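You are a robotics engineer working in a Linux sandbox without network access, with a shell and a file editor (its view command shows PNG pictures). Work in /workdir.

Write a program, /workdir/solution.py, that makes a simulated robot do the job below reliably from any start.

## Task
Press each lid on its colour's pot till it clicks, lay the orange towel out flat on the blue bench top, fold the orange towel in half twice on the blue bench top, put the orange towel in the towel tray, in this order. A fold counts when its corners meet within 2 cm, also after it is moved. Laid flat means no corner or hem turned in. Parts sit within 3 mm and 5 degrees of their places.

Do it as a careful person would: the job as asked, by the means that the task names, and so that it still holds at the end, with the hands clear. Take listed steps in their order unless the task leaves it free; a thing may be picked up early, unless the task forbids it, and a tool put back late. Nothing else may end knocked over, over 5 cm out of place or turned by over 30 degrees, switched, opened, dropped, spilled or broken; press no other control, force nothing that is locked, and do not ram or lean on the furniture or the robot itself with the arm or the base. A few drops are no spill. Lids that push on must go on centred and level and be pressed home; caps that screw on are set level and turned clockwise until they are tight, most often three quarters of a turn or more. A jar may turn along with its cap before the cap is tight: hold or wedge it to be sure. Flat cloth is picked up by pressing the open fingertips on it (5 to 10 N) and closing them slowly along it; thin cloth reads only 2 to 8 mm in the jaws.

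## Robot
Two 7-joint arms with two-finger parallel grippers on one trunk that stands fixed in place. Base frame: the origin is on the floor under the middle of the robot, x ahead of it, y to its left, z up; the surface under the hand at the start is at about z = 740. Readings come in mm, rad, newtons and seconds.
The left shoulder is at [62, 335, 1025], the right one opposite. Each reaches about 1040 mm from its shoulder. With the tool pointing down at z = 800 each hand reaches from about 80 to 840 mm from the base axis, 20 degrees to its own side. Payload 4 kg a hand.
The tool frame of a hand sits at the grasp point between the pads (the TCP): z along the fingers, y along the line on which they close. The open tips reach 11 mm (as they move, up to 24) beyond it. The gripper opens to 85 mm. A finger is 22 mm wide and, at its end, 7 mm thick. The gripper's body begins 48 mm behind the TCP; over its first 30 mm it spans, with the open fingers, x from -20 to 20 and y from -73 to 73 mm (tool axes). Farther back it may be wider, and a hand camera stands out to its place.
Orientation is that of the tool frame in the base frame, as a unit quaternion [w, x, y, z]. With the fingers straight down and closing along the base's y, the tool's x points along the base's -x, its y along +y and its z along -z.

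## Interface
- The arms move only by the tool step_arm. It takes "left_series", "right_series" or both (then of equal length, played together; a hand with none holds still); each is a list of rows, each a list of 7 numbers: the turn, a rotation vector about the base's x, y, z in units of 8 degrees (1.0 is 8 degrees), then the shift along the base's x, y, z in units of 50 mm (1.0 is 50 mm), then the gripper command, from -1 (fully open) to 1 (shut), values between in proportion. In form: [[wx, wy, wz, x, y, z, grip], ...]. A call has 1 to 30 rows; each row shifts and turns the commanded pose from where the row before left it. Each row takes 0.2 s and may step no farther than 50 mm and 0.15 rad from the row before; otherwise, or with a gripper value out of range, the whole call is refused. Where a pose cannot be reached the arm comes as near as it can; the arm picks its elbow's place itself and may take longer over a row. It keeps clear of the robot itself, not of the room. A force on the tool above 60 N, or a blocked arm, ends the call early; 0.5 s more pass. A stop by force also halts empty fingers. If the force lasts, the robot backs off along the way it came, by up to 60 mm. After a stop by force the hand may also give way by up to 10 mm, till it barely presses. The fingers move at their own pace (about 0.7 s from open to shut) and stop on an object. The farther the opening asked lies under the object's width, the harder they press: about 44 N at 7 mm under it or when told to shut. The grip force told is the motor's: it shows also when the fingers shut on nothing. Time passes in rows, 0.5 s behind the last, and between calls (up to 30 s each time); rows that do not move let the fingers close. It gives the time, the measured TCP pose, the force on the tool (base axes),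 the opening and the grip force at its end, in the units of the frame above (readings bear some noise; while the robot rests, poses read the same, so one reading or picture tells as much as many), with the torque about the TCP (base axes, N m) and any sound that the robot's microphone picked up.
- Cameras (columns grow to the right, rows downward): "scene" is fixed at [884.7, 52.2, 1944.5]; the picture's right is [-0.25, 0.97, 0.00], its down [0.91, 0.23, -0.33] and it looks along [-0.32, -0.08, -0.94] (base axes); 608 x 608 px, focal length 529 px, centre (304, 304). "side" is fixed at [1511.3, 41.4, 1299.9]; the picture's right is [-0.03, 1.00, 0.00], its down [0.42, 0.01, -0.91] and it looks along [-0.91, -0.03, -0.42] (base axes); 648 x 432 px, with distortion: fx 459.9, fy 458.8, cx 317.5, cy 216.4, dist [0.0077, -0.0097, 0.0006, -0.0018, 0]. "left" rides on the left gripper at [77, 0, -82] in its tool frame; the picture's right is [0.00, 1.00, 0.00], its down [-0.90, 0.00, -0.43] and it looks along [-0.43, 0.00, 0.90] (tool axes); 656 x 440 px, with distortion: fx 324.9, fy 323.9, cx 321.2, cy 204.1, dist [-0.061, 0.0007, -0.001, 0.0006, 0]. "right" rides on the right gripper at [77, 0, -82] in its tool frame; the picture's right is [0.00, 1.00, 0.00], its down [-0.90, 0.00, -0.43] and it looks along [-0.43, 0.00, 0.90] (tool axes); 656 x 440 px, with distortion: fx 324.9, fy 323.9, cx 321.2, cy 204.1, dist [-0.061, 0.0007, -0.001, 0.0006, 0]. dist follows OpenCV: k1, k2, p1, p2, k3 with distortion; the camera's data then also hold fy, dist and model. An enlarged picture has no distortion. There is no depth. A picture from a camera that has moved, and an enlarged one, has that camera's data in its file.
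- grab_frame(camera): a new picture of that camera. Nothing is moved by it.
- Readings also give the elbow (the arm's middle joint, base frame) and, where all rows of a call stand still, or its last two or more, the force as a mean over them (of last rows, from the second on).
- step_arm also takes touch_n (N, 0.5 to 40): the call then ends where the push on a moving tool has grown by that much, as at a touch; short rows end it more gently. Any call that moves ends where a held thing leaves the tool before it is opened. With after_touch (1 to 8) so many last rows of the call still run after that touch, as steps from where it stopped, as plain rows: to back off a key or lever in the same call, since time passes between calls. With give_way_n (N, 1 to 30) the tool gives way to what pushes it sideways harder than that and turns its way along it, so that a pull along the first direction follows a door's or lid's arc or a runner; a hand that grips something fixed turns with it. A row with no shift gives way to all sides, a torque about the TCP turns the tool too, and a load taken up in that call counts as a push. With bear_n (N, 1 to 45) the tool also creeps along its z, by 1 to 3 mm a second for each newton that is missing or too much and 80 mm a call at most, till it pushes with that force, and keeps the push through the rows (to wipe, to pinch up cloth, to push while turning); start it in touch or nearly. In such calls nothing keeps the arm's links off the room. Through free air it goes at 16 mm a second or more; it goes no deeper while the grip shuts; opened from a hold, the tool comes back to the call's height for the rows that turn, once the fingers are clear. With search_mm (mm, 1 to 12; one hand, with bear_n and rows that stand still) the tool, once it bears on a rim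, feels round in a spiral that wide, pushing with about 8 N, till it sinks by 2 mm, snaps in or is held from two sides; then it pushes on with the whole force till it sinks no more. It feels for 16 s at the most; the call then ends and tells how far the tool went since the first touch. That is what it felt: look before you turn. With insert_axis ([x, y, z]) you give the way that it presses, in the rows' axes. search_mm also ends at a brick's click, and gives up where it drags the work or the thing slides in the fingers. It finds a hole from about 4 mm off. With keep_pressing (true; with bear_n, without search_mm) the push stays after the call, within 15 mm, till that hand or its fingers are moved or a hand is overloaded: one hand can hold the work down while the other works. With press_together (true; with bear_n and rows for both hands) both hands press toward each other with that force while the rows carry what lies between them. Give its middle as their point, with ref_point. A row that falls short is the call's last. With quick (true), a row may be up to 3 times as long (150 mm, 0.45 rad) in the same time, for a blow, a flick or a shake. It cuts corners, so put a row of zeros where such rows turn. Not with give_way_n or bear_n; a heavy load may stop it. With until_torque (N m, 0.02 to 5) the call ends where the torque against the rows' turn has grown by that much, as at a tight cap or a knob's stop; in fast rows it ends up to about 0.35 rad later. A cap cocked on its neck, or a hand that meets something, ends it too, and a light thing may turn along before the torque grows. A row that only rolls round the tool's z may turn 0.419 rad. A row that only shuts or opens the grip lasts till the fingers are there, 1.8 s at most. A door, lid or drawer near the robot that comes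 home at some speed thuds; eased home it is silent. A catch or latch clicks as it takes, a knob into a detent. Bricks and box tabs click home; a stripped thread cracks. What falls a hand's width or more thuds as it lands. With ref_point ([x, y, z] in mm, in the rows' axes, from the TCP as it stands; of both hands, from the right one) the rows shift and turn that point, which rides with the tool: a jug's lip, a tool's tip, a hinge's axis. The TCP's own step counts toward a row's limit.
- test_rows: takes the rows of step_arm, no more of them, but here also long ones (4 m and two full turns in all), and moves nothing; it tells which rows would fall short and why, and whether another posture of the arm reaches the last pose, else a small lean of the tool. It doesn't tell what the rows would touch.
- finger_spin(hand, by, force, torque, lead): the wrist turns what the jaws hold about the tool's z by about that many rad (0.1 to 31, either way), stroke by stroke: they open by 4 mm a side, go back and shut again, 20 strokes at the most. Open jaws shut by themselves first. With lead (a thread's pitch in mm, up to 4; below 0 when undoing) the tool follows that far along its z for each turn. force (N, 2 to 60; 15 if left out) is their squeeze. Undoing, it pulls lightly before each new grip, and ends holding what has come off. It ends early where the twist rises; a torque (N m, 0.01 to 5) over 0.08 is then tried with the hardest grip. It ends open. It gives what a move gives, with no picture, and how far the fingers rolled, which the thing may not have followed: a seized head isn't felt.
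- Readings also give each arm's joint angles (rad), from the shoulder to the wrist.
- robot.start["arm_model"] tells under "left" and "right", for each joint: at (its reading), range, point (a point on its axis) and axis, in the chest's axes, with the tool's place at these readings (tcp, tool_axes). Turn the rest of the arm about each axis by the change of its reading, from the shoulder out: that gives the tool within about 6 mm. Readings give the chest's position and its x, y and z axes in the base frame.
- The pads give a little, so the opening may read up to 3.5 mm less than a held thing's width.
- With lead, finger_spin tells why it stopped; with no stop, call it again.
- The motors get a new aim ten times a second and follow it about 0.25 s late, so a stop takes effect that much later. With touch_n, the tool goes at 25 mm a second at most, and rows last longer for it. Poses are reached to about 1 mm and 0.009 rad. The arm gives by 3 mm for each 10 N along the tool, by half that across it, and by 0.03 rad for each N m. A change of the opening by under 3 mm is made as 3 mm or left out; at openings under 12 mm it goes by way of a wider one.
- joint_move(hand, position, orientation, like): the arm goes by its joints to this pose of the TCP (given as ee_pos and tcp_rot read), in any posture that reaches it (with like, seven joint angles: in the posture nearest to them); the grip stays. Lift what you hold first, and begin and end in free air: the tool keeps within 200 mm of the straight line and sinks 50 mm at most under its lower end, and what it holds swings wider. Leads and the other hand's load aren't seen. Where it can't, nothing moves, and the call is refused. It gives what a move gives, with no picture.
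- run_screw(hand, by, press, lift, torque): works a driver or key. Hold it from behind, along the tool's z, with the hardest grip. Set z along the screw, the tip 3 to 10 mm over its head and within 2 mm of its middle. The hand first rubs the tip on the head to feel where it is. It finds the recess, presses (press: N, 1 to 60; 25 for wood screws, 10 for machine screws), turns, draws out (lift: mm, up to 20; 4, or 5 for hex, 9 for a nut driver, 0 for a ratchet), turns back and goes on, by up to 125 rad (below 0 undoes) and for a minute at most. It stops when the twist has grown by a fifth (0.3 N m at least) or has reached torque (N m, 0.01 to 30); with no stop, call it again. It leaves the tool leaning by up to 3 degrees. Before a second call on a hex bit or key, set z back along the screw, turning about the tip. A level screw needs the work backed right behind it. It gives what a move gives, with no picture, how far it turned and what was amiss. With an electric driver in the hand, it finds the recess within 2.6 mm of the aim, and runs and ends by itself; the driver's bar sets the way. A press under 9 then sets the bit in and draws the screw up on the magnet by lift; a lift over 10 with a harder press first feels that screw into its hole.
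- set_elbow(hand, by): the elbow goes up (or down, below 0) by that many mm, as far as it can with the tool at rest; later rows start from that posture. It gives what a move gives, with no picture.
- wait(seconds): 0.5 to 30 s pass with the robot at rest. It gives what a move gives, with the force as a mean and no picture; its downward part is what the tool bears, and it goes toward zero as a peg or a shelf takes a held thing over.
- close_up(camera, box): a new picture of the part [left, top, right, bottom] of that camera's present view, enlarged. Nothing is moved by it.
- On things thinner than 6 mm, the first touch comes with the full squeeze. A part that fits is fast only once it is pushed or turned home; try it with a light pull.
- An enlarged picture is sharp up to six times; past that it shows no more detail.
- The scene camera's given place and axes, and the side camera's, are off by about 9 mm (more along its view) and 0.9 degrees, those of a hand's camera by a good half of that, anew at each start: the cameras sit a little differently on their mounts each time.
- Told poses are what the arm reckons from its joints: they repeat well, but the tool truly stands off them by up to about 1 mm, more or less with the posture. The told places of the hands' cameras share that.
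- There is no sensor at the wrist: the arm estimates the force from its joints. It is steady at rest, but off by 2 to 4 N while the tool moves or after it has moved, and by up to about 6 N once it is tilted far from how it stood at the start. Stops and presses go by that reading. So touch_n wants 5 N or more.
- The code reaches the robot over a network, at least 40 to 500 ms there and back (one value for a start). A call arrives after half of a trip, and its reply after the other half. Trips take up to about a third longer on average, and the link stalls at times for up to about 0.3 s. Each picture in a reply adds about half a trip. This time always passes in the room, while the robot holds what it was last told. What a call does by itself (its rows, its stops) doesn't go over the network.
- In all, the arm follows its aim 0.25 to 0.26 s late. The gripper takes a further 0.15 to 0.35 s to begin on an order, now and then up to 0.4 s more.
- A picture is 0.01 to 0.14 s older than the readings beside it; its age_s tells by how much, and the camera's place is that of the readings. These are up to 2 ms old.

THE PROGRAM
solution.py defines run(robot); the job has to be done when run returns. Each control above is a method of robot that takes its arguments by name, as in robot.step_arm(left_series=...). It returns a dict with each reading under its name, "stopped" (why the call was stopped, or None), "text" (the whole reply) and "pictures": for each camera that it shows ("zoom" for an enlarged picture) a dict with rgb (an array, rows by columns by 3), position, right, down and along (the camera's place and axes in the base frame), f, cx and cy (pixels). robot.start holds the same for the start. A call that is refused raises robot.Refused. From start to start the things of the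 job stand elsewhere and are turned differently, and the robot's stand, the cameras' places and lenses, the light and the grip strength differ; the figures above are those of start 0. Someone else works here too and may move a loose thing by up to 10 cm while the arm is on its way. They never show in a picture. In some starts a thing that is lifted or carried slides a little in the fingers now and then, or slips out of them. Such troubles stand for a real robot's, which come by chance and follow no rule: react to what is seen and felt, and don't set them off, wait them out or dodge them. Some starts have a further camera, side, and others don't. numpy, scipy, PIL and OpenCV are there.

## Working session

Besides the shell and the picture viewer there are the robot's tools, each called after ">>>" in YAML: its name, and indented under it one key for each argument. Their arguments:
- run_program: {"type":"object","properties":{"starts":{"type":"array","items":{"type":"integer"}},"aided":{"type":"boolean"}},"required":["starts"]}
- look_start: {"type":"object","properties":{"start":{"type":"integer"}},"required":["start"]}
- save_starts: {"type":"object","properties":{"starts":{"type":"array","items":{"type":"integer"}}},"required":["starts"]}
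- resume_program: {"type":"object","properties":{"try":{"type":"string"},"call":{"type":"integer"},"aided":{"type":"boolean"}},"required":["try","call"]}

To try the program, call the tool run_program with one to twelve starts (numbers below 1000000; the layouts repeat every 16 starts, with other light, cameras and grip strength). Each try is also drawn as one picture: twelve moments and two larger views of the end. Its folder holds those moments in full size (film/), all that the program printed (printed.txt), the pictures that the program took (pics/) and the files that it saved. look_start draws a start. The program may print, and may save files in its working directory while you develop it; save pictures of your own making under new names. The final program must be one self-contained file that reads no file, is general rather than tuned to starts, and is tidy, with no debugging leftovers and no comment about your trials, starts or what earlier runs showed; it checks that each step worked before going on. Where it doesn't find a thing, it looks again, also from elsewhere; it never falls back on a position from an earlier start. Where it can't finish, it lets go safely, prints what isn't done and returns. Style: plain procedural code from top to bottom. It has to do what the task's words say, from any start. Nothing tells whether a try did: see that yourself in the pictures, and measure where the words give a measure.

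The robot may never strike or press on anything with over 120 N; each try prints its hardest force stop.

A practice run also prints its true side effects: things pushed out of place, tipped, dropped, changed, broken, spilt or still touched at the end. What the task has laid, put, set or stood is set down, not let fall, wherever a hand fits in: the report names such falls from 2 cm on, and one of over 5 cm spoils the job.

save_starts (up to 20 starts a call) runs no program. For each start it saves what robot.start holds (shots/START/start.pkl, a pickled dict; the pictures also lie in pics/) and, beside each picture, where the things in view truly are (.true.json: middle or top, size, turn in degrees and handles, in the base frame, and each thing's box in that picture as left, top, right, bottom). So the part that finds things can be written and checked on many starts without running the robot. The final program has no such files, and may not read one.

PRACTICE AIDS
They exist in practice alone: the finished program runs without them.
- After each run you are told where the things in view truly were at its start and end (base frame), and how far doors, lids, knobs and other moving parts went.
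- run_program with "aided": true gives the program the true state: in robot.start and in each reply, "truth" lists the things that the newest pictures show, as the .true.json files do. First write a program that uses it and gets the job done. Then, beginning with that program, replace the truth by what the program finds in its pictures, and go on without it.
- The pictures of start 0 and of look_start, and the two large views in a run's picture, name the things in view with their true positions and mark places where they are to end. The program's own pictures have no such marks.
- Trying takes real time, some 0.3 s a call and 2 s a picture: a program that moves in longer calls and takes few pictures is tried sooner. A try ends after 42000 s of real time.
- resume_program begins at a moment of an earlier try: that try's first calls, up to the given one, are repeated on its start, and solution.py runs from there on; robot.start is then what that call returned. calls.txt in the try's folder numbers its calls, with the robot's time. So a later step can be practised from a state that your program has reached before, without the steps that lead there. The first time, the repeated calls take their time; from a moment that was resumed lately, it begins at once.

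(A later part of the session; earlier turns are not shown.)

```bash
cd /workdir; ls; wc -l src/*; cat src/70_fold.py
```

```text
build.py
dev
pics
runs
shots
solution.py
src
src_028
src_037
src_038
src_052
src_056
src_064
src_067
src_079
src_080
src_095
src_097
src_108
src_112
src_113
src_114
src_116
src_117
src_118
src_old1
start0
v
  231 src/10_motion.py
   79 src/20_seeing.py
  276 src/30_lids.py
  110 src/35_bench.py
  206 src/40_towelsight.py
  282 src/50_handling.py
  251 src/60_spread.py
  293 src/70_fold.py
   25 src/90_run.py
 1753 total


# ---------------------------------------------------------------- folding it and putting it away

FOLDED_ONCE = np.array([TOWEL_WIDTH, TOWEL_LENGTH / 2])
FOLDED_TWICE = np.array([TOWEL_LENGTH / 2, TOWEL_WIDTH / 2])
GRIP_MARGIN = 20.0                   # between a hold on a crease and the towel's edge
EDGE_DEPTH = 43.0                    # how far in from its side the folded towel is held
TWO_HEMS = 3.4                       # the least that the jaws read with a full fold of both layers in them
TOWEL_TIME = 3600.0                  # seconds after which no fresh attempt at the towel is begun

# Ways to leave a hold, as steps outward, upward and in the opening: tipping its ridge over, or letting it sink.
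TIPPING = ((5, 0, 10), (10, 1, 20), (15, 2, 30), (22, 5, 30), (29, 9, 30), (34, 16, 30), (36, 32, 30), (36, 60, 30))
SINKING = ((4, 0, 10), (9, 0, 20), (14, 0, 30), (19, 0, 40), (19, 4, 40), (19, 12, 40), (19, 24, 40), (19, 40, 40))

# The way of the holds in the second fold, to the left and in height, with a look between its stretches.
FOLD_PATH = (((-148, 264), (-24, 238), (20, 216), (62, 172)), ((94, 134), (92, 126), (56, 82)), ((26, 45), (-11, 14)))
SWERVE = (np.array([42.0, -20.0]), 12.0)   # how the stiff first crease shifts and turns the half that is laid down

# The way of the hold into the tray: its place along and across the tray, its height, and how the towel then lies turned.
TRAY_PATH = ((-76, -90, 62, 50), (-68, -30, 44, 42), (-45, 35, 34, 30), (10, 59, 30, 10), (66, 60, 28, -4), (78, 60, 13, -6))


def neatly_folded(shape, sizes, slack=0):
    """Whether the layers lie on each other so well that they cover hardly more than one of them does."""
    excess = shape["sizes"] - sizes
    faults = [*(-excess - 20), *(excess - 5), *(shape["ends"] - 15), *(shape["gaps"] - 14), 4 * shape["stray"] - 16]
    return max(faults) < slack


def corners_meet(plan):
    """Whether the four corners of the twice folded towel lie within 2 cm of each other.

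    Where they do not, they make steps in its outline, or one layer sticks out and widens the hems' end.
    """
    shape = shape_of(plan)
    points = plan["outline"] @ np.column_stack([shape["along"], left_of(shape["along"])])
    end = points[points[:, 0] < points[:, 0].min() + 50]
    stack = end[end[:, 1] < end[:, 1].min() + 60]
    steps = length(stack[np.argmin(stack @ [5, 1])] - stack[np.argmin(stack @ [1, 5])])
    wider = max(0.0, np.ptp(end[:, 1]) - FOLDED_TWICE[1] - 1)
    note('meet', round(steps, 1), round(np.ptp(end[:, 1]), 1))  #dev
    return neatly_folded(shape, FOLDED_TWICE, 18) and wider < 4 and steps + 2 * wider < 23.5


def leave_holds(ways):
    """Lets go with each hand by its steps, in its outward direction."""
    tracks = [[leant_out(hand, shifted(aim[hand], [*(way * outward), rise], opening)) for way, rise, opening in steps]
              for hand, (outward, steps) in ways.items()]
    move(*[dict(zip(ways, poses)) for poses in zip(*tracks)])
    report('released')  #dev


def take_middle(plan, shape):
    """Pinches the flat towel at both ends of its middle line; tells whether it has them.

    The stripe near that line serves as a mark, which each hand finds again from close by.
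    """
    along, line = shape["along"], left_of(shape["along"])
    ends = {hand: shape["centre"] + SIDE[hand] * line * (TOWEL_WIDTH / 2 - GRIP_MARGIN) for hand in HANDS}
    to_stripe = np.mean([on_stripe(plan, end, along) - end for end in ends.values()], axis=0)

    def grips():
        return {hand: (end, -along, -SIDE[hand] * line) for hand, end in ends.items()}

    hover(pressing_poses(grips(), PINCH_OPENING))
    seen = {hand: plan_of(snap(hand)) for hand in HANDS}
    if not all(undisturbed(plan, close_plan) for close_plan in seen.values()):
        return False
    note('middle', np.round(to_stripe, 1), [np.round(on_stripe(seen[hand], end + to_stripe, along) - to_stripe - end, 1) for hand, end in ends.items()])  #dev
    ends = {hand: on_stripe(seen[hand], end + to_stripe, along) - to_stripe for hand, end in ends.items()}
    return pinch(grips(), 8)


def fold_across(plan):
    """Folds the flat towel hem to hem, with the crease away from the robot; gives its plan."""
    for _ in range(3):
        shape = shape_of(plan)
        if not lies_flat(shape):
            break
        if take_middle(plan, shape):
            toward_left_arm = np.clip(-20 - state["middle"], 0, max(0, state["half width"] - 167))
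            crease, span = strip_place(max(232, 560 - state["near"]), toward_left_arm), held_line()[1]
            path = laying_path(crease, heading(0), TOWEL_LENGTH / 2 - 8)
            hoist(path[0][0], path[0][1] + 18, span, 90)
            carry(both_holding(*path[0], span), {"rows": 3}, step=20)
            carry(*[both_holding(*station, span) for station in path[1:]], step=18)
            leave_holds(dict.fromkeys(HANDS, (heading(0), TIPPING)))
            return overview(430, crease - [100, 0])
        plan = overview()
    raise Lost


def sweep_poses(hand, edge, inward, depth, yaw, pile):
    """Poses that keep a fingertip `depth` in from an edge, on cloth `pile` high, while the other sweeps in on the bench.

    The hand leans along the edge only where its reach demands it, as the lowest layer slips under a slanting fingertip.
    """
    along, widest = left_of(inward), min(depth + 16, OPEN)
    for slant in sorted(range(-40, 41, 2), key=abs):
        poses = []
        for width in np.linspace(widest, 0, round(widest / 4) + 1):
            tilt = min(6, np.degrees(np.arctan(pile / (width + 7))))
            at = tips_pose(edge + (depth - width / 2) * inward, 0, yaw, width, slant * along + tilt * inward)
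            poses.append(shifted(at, [0, 0, 11 * (np.sin(np.radians(abs(slant))) - np.sin(np.radians(length(at[3:5])))) - 2]))
        if all(within_reach(hand, at) for at in (shifted(poses[0], [0, 0, 45]), shifted(poses[-1], [0, 0, EASING]))):
            return poses
    raise Lost


def sweep(tracks):
    """Follows the tracks from the height at which the fingertips touched, pressing; all hands shut together."""
    rises = {hand: [0, 0, aim[hand][2] - track[0][2]] for hand, track in tracks.items()}
    legs = [{hand: shifted(track[max(0, len(track) - left)], rises[hand]) for hand, track in tracks.items()}
            for left in range(max(map(len, tracks.values())) - 1, 0, -1)]
    move({"rows": 4}, *legs, bear_n=10)


def holds_all_layers(hand, inward, thickest):
    """Whether the hand squeezes its cloth flat and has left no layer lying on the bench outside its fingers."""
    outside_fingers = patch(fingertips(hand)[:2], unit(tool_axes(aim[hand])[:2, 0]), range(-2, 13, 2), -inward, range(18, 27, 2))
    seen = share(plan_of(snap(hand)), "orange", outside_fingers)
    note('layers', hand, thickness(hand), round(seen, 2))  #dev
    return has_cloth(hand) and thickness(hand) < thickest and seen < 0.3


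def take_edges(plan, edges, line, thickest):
    """Takes all layers of the towel at an edge with each hand and lifts them a little; tells whether it has them.

    Loose layers do not follow a pinch from above, so one fingertip pins them and the other sweeps them up against it.
    """
    empty = list(edges)
    for count in range(3):
        hover({hand: sweep_poses(hand, *edges[hand])[0] for hand in empty})
        seen = {hand: plan_of(snap(hand), BENCH + 3) for hand in empty}
        if plan and not count and not all(undisturbed(plan, close_plan) for close_plan in seen.values()):
            return False
        if "right" in edges and not count:
            note('edge was', np.round(edges['right'][0], 1))  #dev
            edges["right"] = (edge_near(seen["right"], *edges["right"][:2], 20), *edges["right"][1:])
            note('edge is', np.round(edges['right'][0], 1))  #dev
        tracks = {hand: sweep_poses(hand, *edges[hand]) for hand in empty}
        touch_down({hand: tracks[hand][0] for hand in empty}, 12)
        report('down')  #dev
        sweep(tracks)
        report('shut')  #dev
        ease_up({hand: (edges[hand][0], None, -SIDE[hand] * line) for hand in empty}, thickest)
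        move({hand: leant_out(hand, shifted(aim[hand], [0, 0, BENCH + 32 - fingertips(hand)[2]])) for hand in edges}, step=10)
        report('eased')  #dev
        empty = [hand for hand in edges if not holds_all_layers(hand, edges[hand][1], thickest + 0.7 + count)]
        if not empty:
            return True
        move({hand: shifted(aim[hand], [0, 0, -24]) for hand in edges}, step=10)
        for hand in empty if count < 2 else edges:
            leave_holds({hand: (-edges[hand][1], SINKING)})
            move({hand: press_ridge(hand, -edges[hand][1])}, step=20)
    return False


def press_ridge(hand, outward):
    """Presses down what is left of a hold on an edge, from where the hand has left it; gives a pose to rise to."""
    above = shifted(aim[hand], 14 * outward)
    low = shifted(above, [0, 0, BENCH + 1 - fingertips(hand)[2]])
    move({hand: shifted(aim[hand], [*(8 * outward), -16])}, {hand: shifted(low, [0, 0, 5]), "step": 6},
         {hand: low}, {"rows": 2}, step=20)
    note('press', reading(hand, 'ft_force'), fingertips(hand))  #dev
    report('pressed')  #dev
    return above


def turned(vector, angle):
    return vector[0] * heading(angle) + vector[1] * heading(angle + 90)


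def side_holds(holds, corner, angle, way, height):
    """Poses that hold the towel's side `way` to the left of where it would lie with its corner at that place and angle."""
    places = {hand: corner + turned(hold + [0, way], angle) for hand, hold in holds.items()}
    return kept_apart(places, lambda hand, lean: holding(hand, places[hand], height, -SIDE[hand] * heading(angle), lean))


def free_corner(expected, angle):
    """Place and angle of the hems' corner of the lower half, as the right hand sees it past the cloth that it holds."""
    plan = plan_of(snap("right"))
    start, line, scatter = fit_line(np.array([edge_near(plan, expected + way * heading(angle), heading(angle + 90), 70)
                                              for way in (40, 60, 80, 100)]))
    on_side = start + (expected - start) @ line * line
    corner = edge_near(plan, on_side + 20 * left_of(line), line, 40) - 20 * left_of(line)
    note('corner', np.round(corner), round(angle_of(line), 1), round(scatter, 1))  #dev
    return (corner, angle_of(line)) if scatter < 3 and line @ heading(angle) > 0.94 else (expected, angle)


def lay_doubled(holds, start, start_angle):
    """Lays the hanging towel's lower half down to the left, then comes back and puts the held corners on the free ones."""
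    corner, angle = np.array([start[0], state["middle"] - 17]), 0
    way = FOLD_PATH[0][0][0]
    carry(*[side_holds(holds, start + part * (corner + [0, way] - start), (1 - part) * start_angle, 0, 40 + part * 242)
            for part in np.linspace(0.2, 1, 5)], {"rows": 3}, step=30)
    report('hanging')  #dev
    for index, stations in enumerate(FOLD_PATH):
        if index == 1:
            corner, angle = corner + SWERVE[0], SWERVE[1]
        if index:
            corner, angle = free_corner(corner, angle)
        carry(*[side_holds(holds, corner, angle, *station) for station in stations], step=16)
        report('station')  #dev
    leave_holds({"right": (heading(angle - 90), SINKING)})
    above = press_ridge("right", heading(angle - 90))
    leave_holds({"left": (heading(angle), TIPPING)})
    move({"right": above}, step=20)
    report('after press')  #dev
    return corner + turned(FOLDED_TWICE / 2, angle)


def fold_again(plan):
    """Folds the doubled towel side to side, with the crease to the left; gives its plan."""
    for count in range(4):
        shape = shape_of(plan)
        if not neatly_folded(shape, FOLDED_ONCE, 20 if count else 5):
            break
        angle = wrap(angle_of(shape["along"]) + 90, 180)
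        line, across = heading(angle), heading(angle + 90)
        hem, crease = (nearest(shape["corners"], shape["centre"] + way * line - 110 * across, 200) for way in (-100, 100))
        edges = {"right": (hem + 14 * line, across, EDGE_DEPTH, angle + 180, 2),
                 "left": (crease + (GRIP_MARGIN + 6) * across, heading(angle + 188), 22, angle + 98, 2)}
        if take_edges(None if count else plan, edges, line, 5.4):
            if thickness("right") < TWO_HEMS:
                let_go(HANDS)
                break
            hem = edges["right"][0] - 14 * line
            holds = {hand: turned(fingertips(hand)[:2] - hem, -angle) for hand in HANDS}
            plan = overview(400, lay_doubled(holds, hem, angle))
            note('STAGE fold2')  #dev
            if corners_meet(plan) and hem_heights(shape_of(plan)).max() < 17.5:
                return plan
            break
        plan = overview(430, shape["centre"])
    raise Lost


def draw_into_tray(angle):
    """Draws the held towel, which lies at that angle, over the bench and the tray's rim; hanging, its layers would part."""
    centre, along, _ = state["tray"]
    tray_angle = angle_of(along)
    start = np.array([*turned(fingertips("left")[:2] - centre, -tray_angle), 30, angle - tray_angle])
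    at_wall = np.array([min(-72, start[0] / 2 - 33), -165, 58, 50])
    carry(*[{"left": holding("left", centre + turned(place, tray_angle), height, -heading(tray_angle + turn))}
            for *place, height, turn in ((2 * start + at_wall) / 3, at_wall, *TRAY_PATH)], step=14)
    report('laid')  #dev
    leave_holds({"left": (along, SINKING)})


def put_in_tray(plan):
    """Takes the folded towel into the tray by the corner where its creases meet, and checks that it lies there as neatly."""
    find_tray([state["tray"][0]] + tray_spots())
    for count in range(4):
        shape = shape_of(plan)
        along, angle = shape["along"], angle_of(shape["along"])
        edge = nearest(shape["corners"], shape["centre"] + turned(FOLDED_TWICE / 2, angle), 200) - 27 * left_of(along)
        if take_edges(None if count else plan, {"left": (edge, -along, 32, angle + 90, 4)}, along, 12):
            draw_into_tray(angle)
            plan = overview(400, state["tray"][0], BENCH + 12)
            if corners_meet(plan) and max(outside("tray", point) for point in plan["outline"]) < 3:
                return
            break
        plan = overview(400, shape["centre"])
        if not corners_meet(plan):
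            break
    raise Lost


def see_to_towel():
    """Spreads, folds and puts away the towel, beginning again wherever a step has gone wrong."""
    find_free_strip()
    state["deadline"] = state["reply"]["time"] + TOWEL_TIME
    stacked = False
    while state["reply"]["time"] < state["deadline"]:
        plan = spread_towel(stacked)
        tell("The towel lies flat.")
        note('STAGE flat')  #dev
        try:
            plan = fold_across(plan)
            note('STAGE fold1')  #dev
            plan = fold_again(plan)
            tell("The towel is folded twice, and its corners meet.")
            put_in_tray(plan)
            note('STAGE tray')  #dev
            return
        except Lost:
            note('LOST', __import__('traceback').format_exc().split('File')[-2:])  #dev
            tell("That did not come out neatly; the towel is spread again.")
            put_down()
            stacked = True
    raise Trouble("the towel did not come out neatly folded")
```

```bash
cd /workdir; cat src/90_run.py; cat build.py; cat dev/expB.py; cat dev/ed.py
```

```text
def run(robot):
    robot = Trace(robot); globals()['note'] = robot.note  #dev
    take_over(robot)
    steps = [(cap_pots, "pressing all lids on"),
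             (see_to_towel, "spreading and folding the towel and putting it in the tray")]
    try:
        while steps:
            steps[0][0]()
            del steps[0]
        tell("The lids are on, and the towel lies folded in the tray.")
    except Trouble as trouble:
        tell(f"Stopped, as {trouble}. Not done: " + "; ".join(words for _, words in steps))
    for hand in HANDS:
        park(hand)


def side_view():  #dev
    if 'side' in state["robot"].start["pictures"]: state["robot"].grab_frame(camera="side")  #dev
def report(tag):  #dev
    for t in state['reply'].get('truth', []):  #dev
        if t['name'] == 'orange towel':  #dev
            o = np.array(t['own_corners']); d = lambda i, j: round(length(o[i] - o[j]))  #dev
            note('REPORT', tag, 'hems', d(0, 1), d(3, 2), 'sides', d(0, 3), d(1, 2), 'diag', d(0, 2), d(1, 3), 'top', t['top_z'], 'open', t['lies_open'], np.round(o - [0, 0, 740]).astype(int).tolist())  #dev
"""build.py [final] [runfile]: joins src/*.py into solution.py"""
import sys,glob,re
final='final' in sys.argv
alt=[a for a in sys.argv[1:] if a.endswith('.py')]
files=sorted(glob.glob('/workdir/src/[0-9]*.py'))
text=''.join(open(f).read() for f in files)+''.join('\n\n'+open(f).read() for f in alt)
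if final: text=''.join(l for l in text.splitlines(True) if not l.rstrip().endswith('#dev'))
else: text=text.replace('import cv2\n',"import sys; sys.path.insert(0,'/workdir/dev')\nfrom tracer import Trace\nnote=lambda *a:None\nimport cv2\n",1)
open('/workdir/solution.py','w').write(text)
compile(text,'solution.py','exec'); print(len(text.splitlines()),'lines')
TOWEL_TIME = 480
def report(tag):
    for t in state['reply'].get('truth', []):
        if t['name'] == 'orange towel':
            o = np.array(t['own_corners']); d = lambda i, j: round(length(o[i] - o[j]))
            note('REPORT', tag, 'hems', d(0, 1), d(3, 2), 'sides', d(0, 3), d(1, 2), 'diag', d(0, 2), d(1, 3), 'top', t['top_z'], 'open', t['lies_open'], np.round(o - [0, 0, 740]).astype(int).tolist())
    if tag in ("hanging",): side_view()
_move=move
def move(*a,**k):
    if state['reply']['time']>state.get('deadline',1e9)+40:
        state['deadline']=1e9; raise Trouble('hard stop')
    return _move(*a,**k)
def sub(f,a,b):
    s=open('/workdir/src/'+f).read(); assert s.count(a)==1,(f,a,s.count(a)); open('/workdir/src/'+f,'w').write(s.replace(a,b))
```

```bash
cd /workdir; cat src/10_motion.py src/20_seeing.py
```

```text
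"""Caps the four paint pots, then spreads the towel, folds it twice and lays it in the tray.

Lengths are in mm and angles in degrees, in the base frame. A pose of a hand is an array of seven:
the place of its TCP (3), the lean of its fingers toward x and y (2), its yaw and its opening.
"""
import cv2
import numpy as np
from scipy.optimize import least_squares
from scipy.spatial.transform import Rotation

HANDS = ("left", "right")
SIDE = {"left": 1, "right": -1}
OTHER = {"left": "right", "right": "left"}
SHOULDER = {"left": np.array([62.0, 335.0, 1025.0]), "right": np.array([62.0, -335.0, 1025.0])}
UPPER_ARM, FOREARM, HAND_LENGTH = 421.0, 314.0, 310.0
FINGERS_DOWN = np.diag([-1.0, 1.0, -1.0])
CAMERA_PLACE = np.array([77.0, 0.0, -82.0])
SIGHT_LINE = np.array([-0.391, 0.0, 0.921])   # through a hand camera's picture, a little above its middle
BENCH = 740.0
OPEN = 85.0

state = {}   # the robot, its latest reply, and what has been found out about the room
aim = {}     # the pose that each hand was last brought to
mount = {}   # how each hand camera sits off its told place: a shift and a turn in tool axes


class Trouble(Exception):
    """The job cannot go on."""


def tell(words):
    print(f"{state['reply']['time']:5.0f} s  {words}")


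# ---------------------------------------------------------------- geometry

def length(vector):
    return float(np.linalg.norm(vector))


def unit(vector):
    return np.asarray(vector, float) / max(length(vector), 1e-9)


def heading(angle):
    return np.array([np.cos(np.radians(angle)), np.sin(np.radians(angle))])


def left_of(direction):
    return np.array([-direction[1], direction[0]])


def angle_of(vector):
    return float(np.degrees(np.arctan2(vector[1], vector[0])))


def wrap(angle, period=360):
    return (angle + period / 2) % period - period / 2


def bearing(hand, place):
    """The direction from the hand's shoulder to a place."""
    return angle_of(np.asarray(place)[:2] - SHOULDER[hand][:2])


def pose(place, z, yaw, opening, lean=(0, 0)):
    return np.array([place[0], place[1], z, lean[0], lean[1], yaw, opening], float)


def shifted(old, shift=(0, 0, 0), opening=None):
    new = old.copy()
    new[:len(shift)] += shift
    if opening is not None:
        new[6] = opening
    return new


def tool_axes(at):
    lean = Rotation.from_rotvec([at[4], -at[3], 0], degrees=True)
    return (lean * Rotation.from_euler("z", at[5], degrees=True)).as_matrix() @ FINGERS_DOWN


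def tip_reach(opening):
    """How far the fingertips stand beyond the TCP."""
    return np.sqrt(57.15 ** 2 - (opening / 2 - 6) ** 2) - 32.85


def within_reach(hand, at):
    """Whether the arm gets there with its elbow up, neither stretched out nor too bent at the wrist."""
    fingers = tool_axes(at)[:, 2]
    wrist = at[:3] - HAND_LENGTH * fingers - SHOULDER[hand]
    far = length(wrist)
    if not 260 < far < 712:
        return False
    bend = np.arccos((FOREARM ** 2 + far ** 2 - UPPER_ARM ** 2) / (2 * FOREARM * far))
    rise = np.arctan2(wrist[2], length(wrist[:2])) - bend
    forearm = np.append(unit(wrist[:2]) * np.cos(rise), np.sin(rise))
    return forearm @ fingers > np.cos(np.radians(103))


def leant_out(hand, at):
    """The pose with its fingers leant away from the shoulder, or toward it, as far as reaching it takes."""
    outward = heading(bearing(hand, at))
    for lean in sorted(range(-30, 80, 2), key=abs):
        new = shifted(at, [0, 0, 0, *(lean * outward)])
        if within_reach(hand, new):
            return new
    return at


# ---------------------------------------------------------------- motion

def reading(hand, name):
    return np.array(state["reply"][hand + "_" + name], float)


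def measured_axes(hand):
    return Rotation.from_quat(np.roll(reading(hand, "tcp_rot"), -1)).as_matrix()


def adopt_measured_pose(hand):
    axes = measured_axes(hand)
    lean = unit(axes[:2, 2]) * np.degrees(np.arccos(np.clip(-axes[2, 2], -1, 1)))
    upright = Rotation.from_rotvec([-lean[1], lean[0], 0], degrees=True).as_matrix() @ axes
    yaw = aim[hand][5] + wrap(angle_of(-upright[:, 0]) - aim[hand][5])
    aim[hand] = np.array([*reading(hand, "ee_pos"), *lean, yaw, aim[hand][6]])


def row_between(old, new):
    turn = Rotation.from_matrix(tool_axes(new) @ tool_axes(old).T).as_rotvec(degrees=True)
    grip = np.clip(1 - 2 * new[6] / OPEN, -1, 1)
    return [round(float(value), 6) for value in (*(turn / 8), *((new[:3] - old[:3]) / 50), grip)]


def move(*legs, step=45.0, **options):
    """Moves through the legs and tells whether the end was reached.

    A leg is a dict of poses by hand. It may also set its own "step" a row, or its least number of "rows".
    """
    hands = [hand for hand in HANDS if any(hand in leg for leg in legs)]
    track = [{hand: aim[hand] for hand in hands}]
    for leg in legs:
        start = track[-1]
        change = {hand: leg.get(hand, start[hand]) - start[hand] for hand in hands}
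        rows = max(max(length(way[:3]) / leg.get("step", step), (length(way[3:5]) + abs(way[5])) / 8)
                   for way in change.values())
        rows = max(leg.get("rows", 1), int(np.ceil(rows - 1e-6)))
        for row in range(1, rows + 1):
            track.append({hand: shifted(start[hand], way[:6] * row / rows, start[hand][6] + way[6])
                          for hand, way in change.items()})
    for first in range(0, len(track) - 1, 30):
        part = track[first:first + 31]
        series = {hand + "_series": [row_between(old[hand], new[hand]) for old, new in zip(part, part[1:])]
                  for hand in hands}
        state["reply"] = state["robot"].step_arm(**series, **options)
        state["clicked"] |= any("heard" in line and ("snap" in line or "click" in line)
                                for line in state["reply"]["text"].splitlines())
        aim.update(part[-1])
        cut_short = bool(state["reply"]["stopped"]) or "out of reach" in state["reply"]["text"]
        if cut_short:
            break
    for hand in HANDS:
        adopt_measured_pose(hand)
    return not cut_short


def set_opening(hands, opening):
    move({hand: shifted(aim[hand], opening=opening) for hand in hands})


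def swing_to(hand, at):
    """Goes to a pose in free air by the joints, which also brings the elbow up."""
    posture = [-np.radians(bearing(hand, at)), 0.45, 0.0, 1.5, 0.0, 1.2, 0.0]
    orientation = np.roll(Rotation.from_matrix(tool_axes(at)).as_quat(), 1)
    try:
        state["reply"] = state["robot"].joint_move(
            hand=hand, position=at[:3].tolist(), orientation=orientation.tolist(), like=posture)
    except state["robot"].Refused:
        return False
    aim[hand] = shifted(at, opening=aim[hand][6])
    adopt_measured_pose(hand)
    return length(aim[hand][:3] - at[:3]) < 10


def raise_elbow(hand):
    try:
        state["reply"] = state["robot"].set_elbow(hand=hand, by=200)
    except state["robot"].Refused:
        pass


def travel(hand, to, height=870.0):
    """Takes an empty hand to a pose, crossing the bench at a safe height; tells whether it got there."""
    def raised(at):
        return leant_out(hand, shifted(at, [0, 0, max(0.0, height - at[2])]))

    def cross():
        return move(*[{hand: raised(at)} for at in (aim[hand], to) if at[2] < height - 1], {hand: to})

    if cross():
        return True
    for arm in HANDS:
        raise_elbow(arm)
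    if cross():
        return True
    move({hand: shifted(aim[hand], [0, 0, max(0.0, 930 - aim[hand][2])])})
    above = raised(shifted(to, [0, 0, max(0.0, 930 - to[2])]))
    return swing_to(hand, above) and move({hand: to})


def rest_pose(hand):
    place = SHOULDER[hand][:2] + [330, SIDE[hand] * 220]
    return pose(place, 1000, bearing(hand, place) + 180, OPEN)


def park(hand):
    if length(aim[hand][:3] - rest_pose(hand)[:3]) > 30:
        travel(hand, rest_pose(hand))


def take_over(robot):
    """Starts both arms off from their resting places with the elbows up."""
    state.clear()
    state.update(robot=robot, reply=robot.start, clicked=False, twist={})
    for hand in HANDS:
        aim[hand] = pose((0, 0), 0, 180, OPEN)
        mount[hand] = np.zeros(6)
        adopt_measured_pose(hand)
    for hand in HANDS:
        if not swing_to(hand, rest_pose(hand)):
            park(hand)


# ---------------------------------------------------------------- seeing

def view_pose(hand, target, distance, turn, slant):
    """The pose whose camera looks at a point from that distance and slant, as far as the arm's reach lets it."""
    outward = bearing(hand, target)
    for extra in range(0, 60, 3):
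        lean = (23 - slant) * heading(outward + turn) + extra * heading(outward)
        at = pose((0, 0), 0, outward + 180 + turn, OPEN, lean)
        at[:3] = target - tool_axes(at) @ (CAMERA_PLACE + distance * SIGHT_LINE)
        if within_reach(hand, at):
            break
    return at


def view_from(camera, shift=(0, 0, 0), turn=(0, 0, 0)):
    """A new picture, with the camera's told place and axes put right by a shift and a turn."""
    picture = state["robot"].grab_frame(camera=camera)["pictures"][camera]
    told_axes = np.column_stack([picture["right"], picture["down"], picture["along"]])
    smooth = cv2.GaussianBlur(picture["rgb"], (0, 0), 0.8).astype(np.float32) / 255
    return {
        "rgb": smooth, "hsv": cv2.cvtColor(smooth, cv2.COLOR_RGB2HSV),
        "place": np.array(picture["position"]) + shift, "axes": Rotation.from_rotvec(turn).as_matrix() @ told_axes,
        "lens": np.array([[picture["f"], 0, picture["cx"]],
                          [0, picture.get("fy", picture["f"]), picture["cy"]], [0, 0, 1]], float),
        "distortion": np.array(picture.get("dist", np.zeros(5)), float)}


def snap(hand):
    move({hand: aim[hand]})
    tool = measured_axes(hand)
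    return dict(view_from(hand, tool @ mount[hand][:3], tool @ mount[hand][3:]), tool=tool)


def look(hand, place, z, distance, turn=0.0, slant=0.0):
    travel(hand, view_pose(hand, np.array([place[0], place[1], z]), distance, turn, slant))
    return snap(hand)


def on_level(view, pixels, z):
    """Where the rays through these pixels meet the level z."""
    flat = cv2.undistortPoints(np.reshape(pixels, (-1, 1, 2)).astype(float), view["lens"], view["distortion"])
    rays = np.column_stack([flat[:, 0], np.ones(len(flat))]) @ view["axes"].T
    return view["place"][:2] + rays[:, :2] * (z - view["place"][2]) / np.minimum(rays[:, 2:], -0.05)


def to_pixels(view, points):
    local = (np.reshape(points, (-1, 3)) - view["place"]) @ view["axes"]
    flat = local[:, :2] / np.maximum(local[:, 2:], 1.0)
    square = np.minimum((flat ** 2).sum(1, keepdims=True), 3.0)
    k1, k2, p1, p2, k3 = view["distortion"]
    bent = flat * (1 + square * (k1 + square * (k2 + square * k3)) + 2 * flat @ [[p2], [p1]]) + square * [p2, p1]
    return bent * np.diag(view["lens"])[:2] + view["lens"][:2, 2]


def sample(view, image, points):
    """The values of an image of this view at some points of the room."""
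    columns, rows = np.round(to_pixels(view, points)).astype(int).T
    return image[rows.clip(0, image.shape[0] - 1), columns.clip(0, image.shape[1] - 1)]


def outlines(mask, least_area):
    found = cv2.findContours(mask.astype(np.uint8), cv2.RETR_EXTERNAL, cv2.CHAIN_APPROX_NONE)[0]
    return [outline[:, 0] for outline in found if cv2.contourArea(outline) > least_area]


def tinted(hsv, hue, spread, least_saturation):
    return (np.abs(wrap(hsv[..., 0] - hue)) < spread) & (hsv[..., 1] > least_saturation) & (hsv[..., 2] > 0.1)


def fit_circle(points):
    """Centre, radius and scatter of the circle through some points."""
    middle = points.mean(0)
    offsets = points - middle
    terms = np.column_stack([2 * offsets, np.ones(len(points))])
    centre = middle + np.linalg.lstsq(terms, (offsets ** 2).sum(1), rcond=None)[0][:2]
    radii = np.linalg.norm(points - centre, axis=1)
    return centre, radii.mean(), radii.std()
```

```bash
cd /workdir; cat src/40_towelsight.py src/35_bench.py
```

```text
# ---------------------------------------------------------------- seeing the towel

TOWEL_LENGTH, TOWEL_WIDTH = 426.0, 294.0


def plan_of(view, z=BENCH + 2):
    """Where a view shows orange, where cloth (stripes included) and where bare ground, and the towel's outline."""
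    rgb = redrawn(view, z)
    hsv = cv2.cvtColor(rgb, cv2.COLOR_RGB2HSV)
    orange = tinted(hsv, 19, 10, 0.45)
    if orange.any():
        hue, saturation, brightness = np.median(hsv[orange], axis=0)
        orange = tinted(hsv, hue, 7, max(0.45, 0.68 * saturation)) & (hsv[..., 2] > 0.33 * brightness)
    orange = cv2.morphologyEx(orange.astype(np.uint8), cv2.MORPH_OPEN, disc_kernel(2))
    cloth = cv2.morphologyEx(orange, cv2.MORPH_CLOSE, disc_kernel(9))
    cloth = cv2.morphologyEx(cloth, cv2.MORPH_OPEN, disc_kernel(3))
    return {"orange": orange, "cloth": cloth, "bare": (cloth == 0) & (hsv[..., 2] > 0.25),
            "rgb": rgb,  #dev
            "outline": largest_outline(cloth, 2500)}


def share(plan, layer, places):
    """The part of some places at which a layer of the plan is set."""
    rows, columns = np.round(np.reshape(places, (-1, 2)) - PLAN_ORIGIN).astype(int).T
    return plan[layer][rows.clip(0, PLAN_SHAPE[0] - 1), columns.clip(0, PLAN_SHAPE[1] - 1)].mean()


def patch(origin, first, first_steps, second, second_steps):
    return [origin + a * first + b * second for a in first_steps for b in second_steps]


def evenly_spaced(outline):
    closed = np.vstack([outline, outline[:1]])
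    closed[1:-1] = (closed[:-2] + closed[1:-1] + closed[2:]) / 3
    run = np.append(0, np.cumsum(np.linalg.norm(np.diff(closed, axis=0), axis=1)))
    return np.column_stack([np.interp(np.arange(0, run[-1]), run, closed[:, axis]) for axis in (0, 1)])


def fit_line(points):
    """A point on the line, its direction from the first point to the last, and the scatter about it."""
    middle = points.mean(0)
    along, across = np.linalg.svd(points - middle, full_matrices=False)[2]
    return middle, along * np.sign(along @ (points[-1] - points[0])), np.std(points @ across)


def crossing(start, first, end, second):
    """Where the line from `start` along `first` meets that from `end` along `second`."""
    return start + first * np.linalg.solve(np.column_stack([first, -second]), end - start)[0]


def stripe_mismatch(plan, start, hem, side):
    """Near 0 where the cloth is plain along that hem and then shows one stripe running with it."""
    profile = np.array([share(plan, "orange", patch(start, hem, range(7, 45, 2), side, [way])) for way in range(60)])
    stripe = 24 + np.argmin(profile[24:48])
    return profile[stripe] + 1 - profile[5:stripe - 10].mean()


def corners_of(plan):
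    """The points that stick out of the towel's outline, those most like a corner of its own first.

    Each has its tip, the directions of its hem and side, and a flaw: under 1 for a corner that is square,
    has straight edges, lies clear on the bench and shows the first stripe along its hem.
    """
    if len(plan["outline"]) == 0:
        return []
    points = evenly_spaced(plan["outline"])
    before, after = np.roll(points, 28, 0), np.roll(points, -28, 0)
    bulge = np.linalg.norm(points - (before + after) / 2, axis=1)
    corners = []
    for index in np.argsort(-bulge):
        if bulge[index] < 9:
            break
        nearby = np.take(bulge, range(index - 20, index + 21), mode="wrap")
        if bulge[index] < nearby.max() or not share(plan, "cloth", (before[index] + after[index]) / 2):
            continue
        (start, first, wobble), (end, second, waver) = (
            fit_line(np.take(points, index + way * np.arange(7, 52), 0, mode="wrap")) for way in (1, -1))
        skew = abs(np.degrees(np.arccos(np.clip(first @ second, -1, 1))) - 90)
        tip = points[index]
        if skew < 40:
            tip = crossing(start, first, end, second)
        mismatch, hem, side = min(((stripe_mismatch(plan, tip, hem, side), hem, side)
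                                   for hem, side in ((first, second), (second, first))), key=lambda fit: fit[0])
        around = patch(tip, hem, range(0, 41, 8), side, [-8]) + patch(tip, side, range(0, 41, 8), hem, [-8])
        flaws = [skew / 20, max(wobble, waver) / 2.2, length(tip - points[index]) / 9, mismatch / 0.5,
                 (1 - share(plan, "bare", around)) / 0.4, 1.5 * (tip[0] < state["near"] + 6)]
        corners.append({"tip": tip if length(tip - points[index]) < 9 else points[index], "hem": hem, "side": side,
                        "inward": unit(hem + side), "flaw": max(flaws), "woven": max(flaws) < 1.3})
        corners[-1]['flaws'] = np.round(flaws, 2)  #dev
    return sorted(corners, key=lambda corner: corner["flaw"])


def hem_end(plan, corner):
    """Follows a hem from its corner along the outline; gives its other end, or None if too little of it is bare."""
    points = evenly_spaced(plan["outline"])
    start = np.argmin(np.linalg.norm(points - corner["tip"], axis=1))
    track = max((np.take(points, start + way * np.arange(350), 0, mode="wrap") for way in (1, -1)),
                key=lambda track: (track[40] - track[0]) @ corner["hem"])
    for end in range(60, 330):
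        back = unit(track[end - 55] - track[end])
        if unit(track[end] - track[end + 12]) @ back < np.cos(np.radians(40)):
            break
    sense = np.sign(left_of(corner["hem"]) @ corner["side"])
    stretches = [(track[way], unit(track[way + 50] - track[way])) for way in range(20, end - 80, 20)]
    striped = [stripe_mismatch(plan, place, hem, sense * left_of(hem)) < 0.5 for place, hem in stretches]
    tip, side = track[end + 4], -sense * left_of(back)
    if not 215 < length(tip - corner["tip"]) < TOWEL_WIDTH + 14 or np.mean(striped) < 0.8:
        return None
    return {"tip": tip, "hem": back, "side": side, "inward": unit(back + side), "flaw": 2.0, "woven": True}


def bare_hems(plan):
    """The hems that lie open to the hands, the best first, each as its clean corner and its other end."""
    corners = corners_of(plan)
    hems = []
    for corner in corners:
        end = hem_end(plan, corner) if corner["flaw"] < 1.2 else None
        if end:
            match = [other for other in corners if length(other["tip"] - end["tip"]) < 16 and other["flaw"] < 1]
            hems.append((corner, match[0] if match and match[0]["hem"] @ end["hem"] > 0.8 else end))
    return sorted(hems, key=lambda hem: 20 * (hem[0]["flaw"] + hem[1]["flaw"]) - length(hem[0]["tip"] - hem[1]["tip"]))


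def shape_of(plan):
    """The four-sided figure that the towel's edges make.

    It has a centre, a long axis, sizes and corners; `gaps` tells how far the cloth stays short of each corner,
    `ends` how much the lengths of facing edges differ, and `stray` how crooked the worst edge is.
    """
    points = evenly_spaced(plan["outline"])
    centre, along, sizes = box_round(points)
    edges = []
    for outward, half in zip((along, left_of(along), -along, -left_of(along)), np.tile(sizes / 2, 2)):
        ahead, aside = (points - centre) @ outward, (points - centre) @ left_of(outward)
        abreast = np.abs(aside) < 0.7 * (sizes.sum() / 2 - half)
        on_edge = abreast & (ahead > min(half / 2, ahead[abreast].max() - 10))
        edges.append(fit_line(points[on_edge][np.argsort(aside[on_edge])]))
    corners = np.array([crossing(*edge[:2], *following[:2]) for edge, following in zip(edges, edges[1:] + edges[:1])])
    lengths = np.linalg.norm(corners - np.roll(corners, -1, 0), axis=1).reshape(2, 2)
    shape = {"centre": corners.mean(0), "along": unit(corners[0] - corners[1] + corners[3] - corners[2]),
             "sizes": lengths.mean(0), "ends": np.ptp(lengths, axis=0), "corners": corners,
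             "gaps": np.linalg.norm(points - corners[:, None], axis=2).min(1), "stray": max(edge[2] for edge in edges)}
    note('shape', np.round(shape['centre']), round(angle_of(shape['along'])), *[np.round(shape[k], 1) for k in ('sizes', 'ends', 'gaps', 'stray')])  #dev
    return shape


def on_stripe(plan, place, across):
    """The place moved along `across` onto the middle of the stripe beside it."""
    ways = np.arange(-20, 21)
    pale = [1.001 - share(plan, "orange", patch(place, across, [way], left_of(across), range(-10, 11, 2)))
            for way in ways]
    return place + across * np.average(ways, weights=pale)


def edge_near(plan, place, inward, reach):
    """The place moved along `inward`, by `reach` at most, onto the edge of the cloth; as it is where none shows."""
    covered = [share(plan, "cloth", patch(place, inward, [way], left_of(inward), range(-8, 9, 2))) > 0.5
               for way in range(-reach, reach)]
    return place + inward * (np.argmax(covered) - reach if np.argmax(covered) else 0)


def undisturbed(plan, close_plan):
    """Whether a closer look shows the towel where the plan has it."""
    roomy = {"cloth": cv2.dilate(plan["cloth"], disc_kernel(12))}
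    note('undisturbed', len(close_plan['outline']) and round(share(roomy, 'cloth', close_plan['outline']), 3))  #dev
    return len(close_plan["outline"]) > 0 and share(roomy, "cloth", close_plan["outline"]) > 0.9


def hem_heights(shape):
    """How far the near hem stands up, every 5 mm from its right corner on: seen at a slant, it sticks out by as much."""
    along = shape["along"]
    corner = min(shape["corners"], key=lambda corner: corner @ (along + left_of(along)))
    park("left")
    plan = plan_of(look("right", corner, BENCH, 260, angle_of(along) - bearing("right", corner), 55))
    cells = (np.argwhere(plan["orange"]) + PLAN_ORIGIN - corner) @ np.column_stack([-along, left_of(along)])
    past, aside = cells[np.all(np.abs(cells - [12, 15]) < [37, 45], axis=1)].T
    aside = aside - np.min(aside[past < -5], initial=15)
    heights = np.array([np.max(past[np.abs(aside - way) <= 2.5], initial=-25) for way in range(-5, 40, 5)])
    note('hem heights', np.round(heights))  #dev
    report('slant')  #dev
    return heights


def corner_is_curled(shape):
    heights = hem_heights(shape)
    return heights[:3].max() > heights[4:8].min() + 6.5


def overview(distance=520.0, expected=None, z=BENCH + 2):
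    """A plan of the whole towel, wherever it lies."""
    spots = [strip_place(*spot) for spot in ((230, 0), (230, 200), (230, -200), (430, 0), (230, 400), (230, -400))]
    for spot in spots if expected is None else [expected] + spots:
        for _ in range(3):
            plan = plan_of(look_down("left" if spot[1] > -120 else "right", spot, distance), z)
            if len(plan["outline"]) == 0:
                break
            seen = (plan["outline"].min(0) + plan["outline"].max(0)) / 2
            if abs(seen[1] - spot[1]) < 35 and abs(seen[0] - spot[0]) < 120:
                break
            spot = seen
        if len(plan["outline"]):
            report('overview')  #dev
            return plan
    raise Trouble("the towel was not found")


# ---------------------------------------------------------------- the free strip of bench

TRAY_RIM, TRAY_HALF = BENCH + 35, np.array([150.0, 120.0])
RACK_HALF = np.array([152.0, 30.0])
PLAN_ORIGIN, PLAN_SHAPE = np.array([150, -650]), (900, 1400)


def disc_kernel(radius):
    return cv2.getStructuringElement(cv2.MORPH_ELLIPSE, (2 * radius + 1, 2 * radius + 1))


def look_down(hand, place, distance):
    """A view from straight above a place, its long side along x and the fingers out of the way."""
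    park(OTHER[hand])
    target = place + [0, SIDE[hand] * distance / 10]
    return look(hand, target, BENCH, distance, -SIDE[hand] * 90 - bearing(hand, target))


def redrawn(view, z):
    """The level z of a view as seen from above at 1 mm a cell, rows along x and columns along y."""
    rows, columns = (size // 5 for size in PLAN_SHAPE)
    cells = np.stack(np.mgrid[:rows, :columns], -1) * 5 + 2 + PLAN_ORIGIN
    pixels = to_pixels(view, np.dstack([cells, np.full((rows, columns), z)])).reshape(rows, columns, 2)
    return cv2.remap(view["rgb"], cv2.resize(pixels.astype(np.float32), PLAN_SHAPE[::-1]), None, cv2.INTER_LINEAR)


def largest_outline(mask, least_area):
    """The places round the largest patch of a redrawn view."""
    return max(outlines(mask, least_area), key=cv2.contourArea, default=np.zeros((0, 2)))[:, ::-1] + 1.0 * PLAN_ORIGIN


def box_round(points):
    """Centre, long axis (pointing ahead) and sizes of the smallest rectangle round some points."""
    centre, sizes, angle = cv2.minAreaRect(points.astype(np.float32))
    return np.array(centre), heading(wrap(angle + 90 * (sizes[0] < sizes[1]), 180)), np.sort(sizes)[::-1]


def tones(rgb):
    """How much bluer and how much lighter than the bench each cell is."""
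    red, green, blue = np.moveaxis(np.log(rgb + 0.02), -1, 0)
    lit = rgb.max(-1) > 0.2
    bench = lit & (np.abs(blue - red - np.percentile((blue - red)[lit], 75)) < 0.08)
    return blue - red - np.median((blue - red)[bench]), green - np.median(green[bench])


def find_tray(spots):
    """Looks down on these spots till it has the white tray squarely below the camera."""
    for distance in (520, 440):
        for spot in spots:
            for _ in range(3):
                blueness, lightness = tones(redrawn(look_down("left", spot, distance), TRAY_RIM))
                white = (np.abs(blueness + 0.39) < 0.31) & (lightness > np.maximum(-0.05, 0.2 + blueness))
                outline = largest_outline(cv2.morphologyEx(white.astype(np.uint8), cv2.MORPH_OPEN, disc_kernel(1)), 15000)
                if len(outline) == 0:
                    break
                centre, along, sizes = box_round(outline)
                note('tray', np.round(centre), round(angle_of(along)), np.round(sizes))  #dev
                if length(centre - spot) < 100 and np.abs(sizes - 2 * TRAY_HALF).max() < 14:
                    state["tray"] = (centre, along, TRAY_HALF)
                    return
                spot = centre
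    raise Trouble("the tray was not found")


def find_near_edge():
    """Where the blue of the bench begins, coming from the robot."""
    for back in (60, 140, 0):
        spot = np.array([state["rack"][0][0] - back, state["middle"]])
        blueness, lightness = tones(redrawn(look_down("left", spot, 480), BENCH))
        column = int(spot[1] - PLAN_ORIGIN[1])
        blue = ((np.abs(blueness) < 0.14) & (lightness > -0.5))[:, column - 150:column + 50].mean(1) > 0.6
        first = np.argmax(np.convolve(blue, np.ones(12), "valid") == 12)
        if 0 < first < state["rack"][0][0] - RACK_HALF[0] - PLAN_ORIGIN[0] + 10:
            return float(PLAN_ORIGIN[0] + first)
    raise Trouble("the bench's edge was not found")


def tray_spots():
    return [state["rack"][0] + offset for offset in ((70, 660), (70, 900), (300, 660), (70, 420), (300, 900))]


def find_free_strip():
    """Finds the strip between the pots' rack and the tray, and the bench's near edge."""
    pots = np.array(list(state["pots"].values()))
    state["rack"] = (pots.mean(0), np.linalg.svd(pots - pots.mean(0))[2][0], RACK_HALF)
    find_tray(tray_spots())
    bounds = [centre[1] + way * (half @ np.abs(along[::-1]))
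              for (centre, along, half), way in ((state["rack"], 1), (state["tray"], -1))]
    state["middle"], state["half width"] = np.mean(bounds), np.ptp(bounds) / 2
    state["near"] = find_near_edge()
    note('strip', state['near'], np.round(bounds))  #dev


def strip_place(depth, aside=0.0):
    """A place on the free strip, that far in from the near edge."""
    return np.array([state["near"] + depth, state["middle"] + aside])


def outside(box, place):
    """How far a place is outside the rack or the tray; below 0 inside."""
    centre, along, half_sizes = state[box]
    beyond = np.abs([(place - centre) @ along, (place - centre) @ left_of(along)]) - half_sizes
    return length(np.maximum(beyond, 0)) + min(beyond.max(), 0)


def room_at(place):
    """How far a place is from the rack, the tray's walls and the near edge."""
    return min(place[0] - state["near"] + 12, outside("rack", place), abs(outside("tray", place) + 3) - 3)
```

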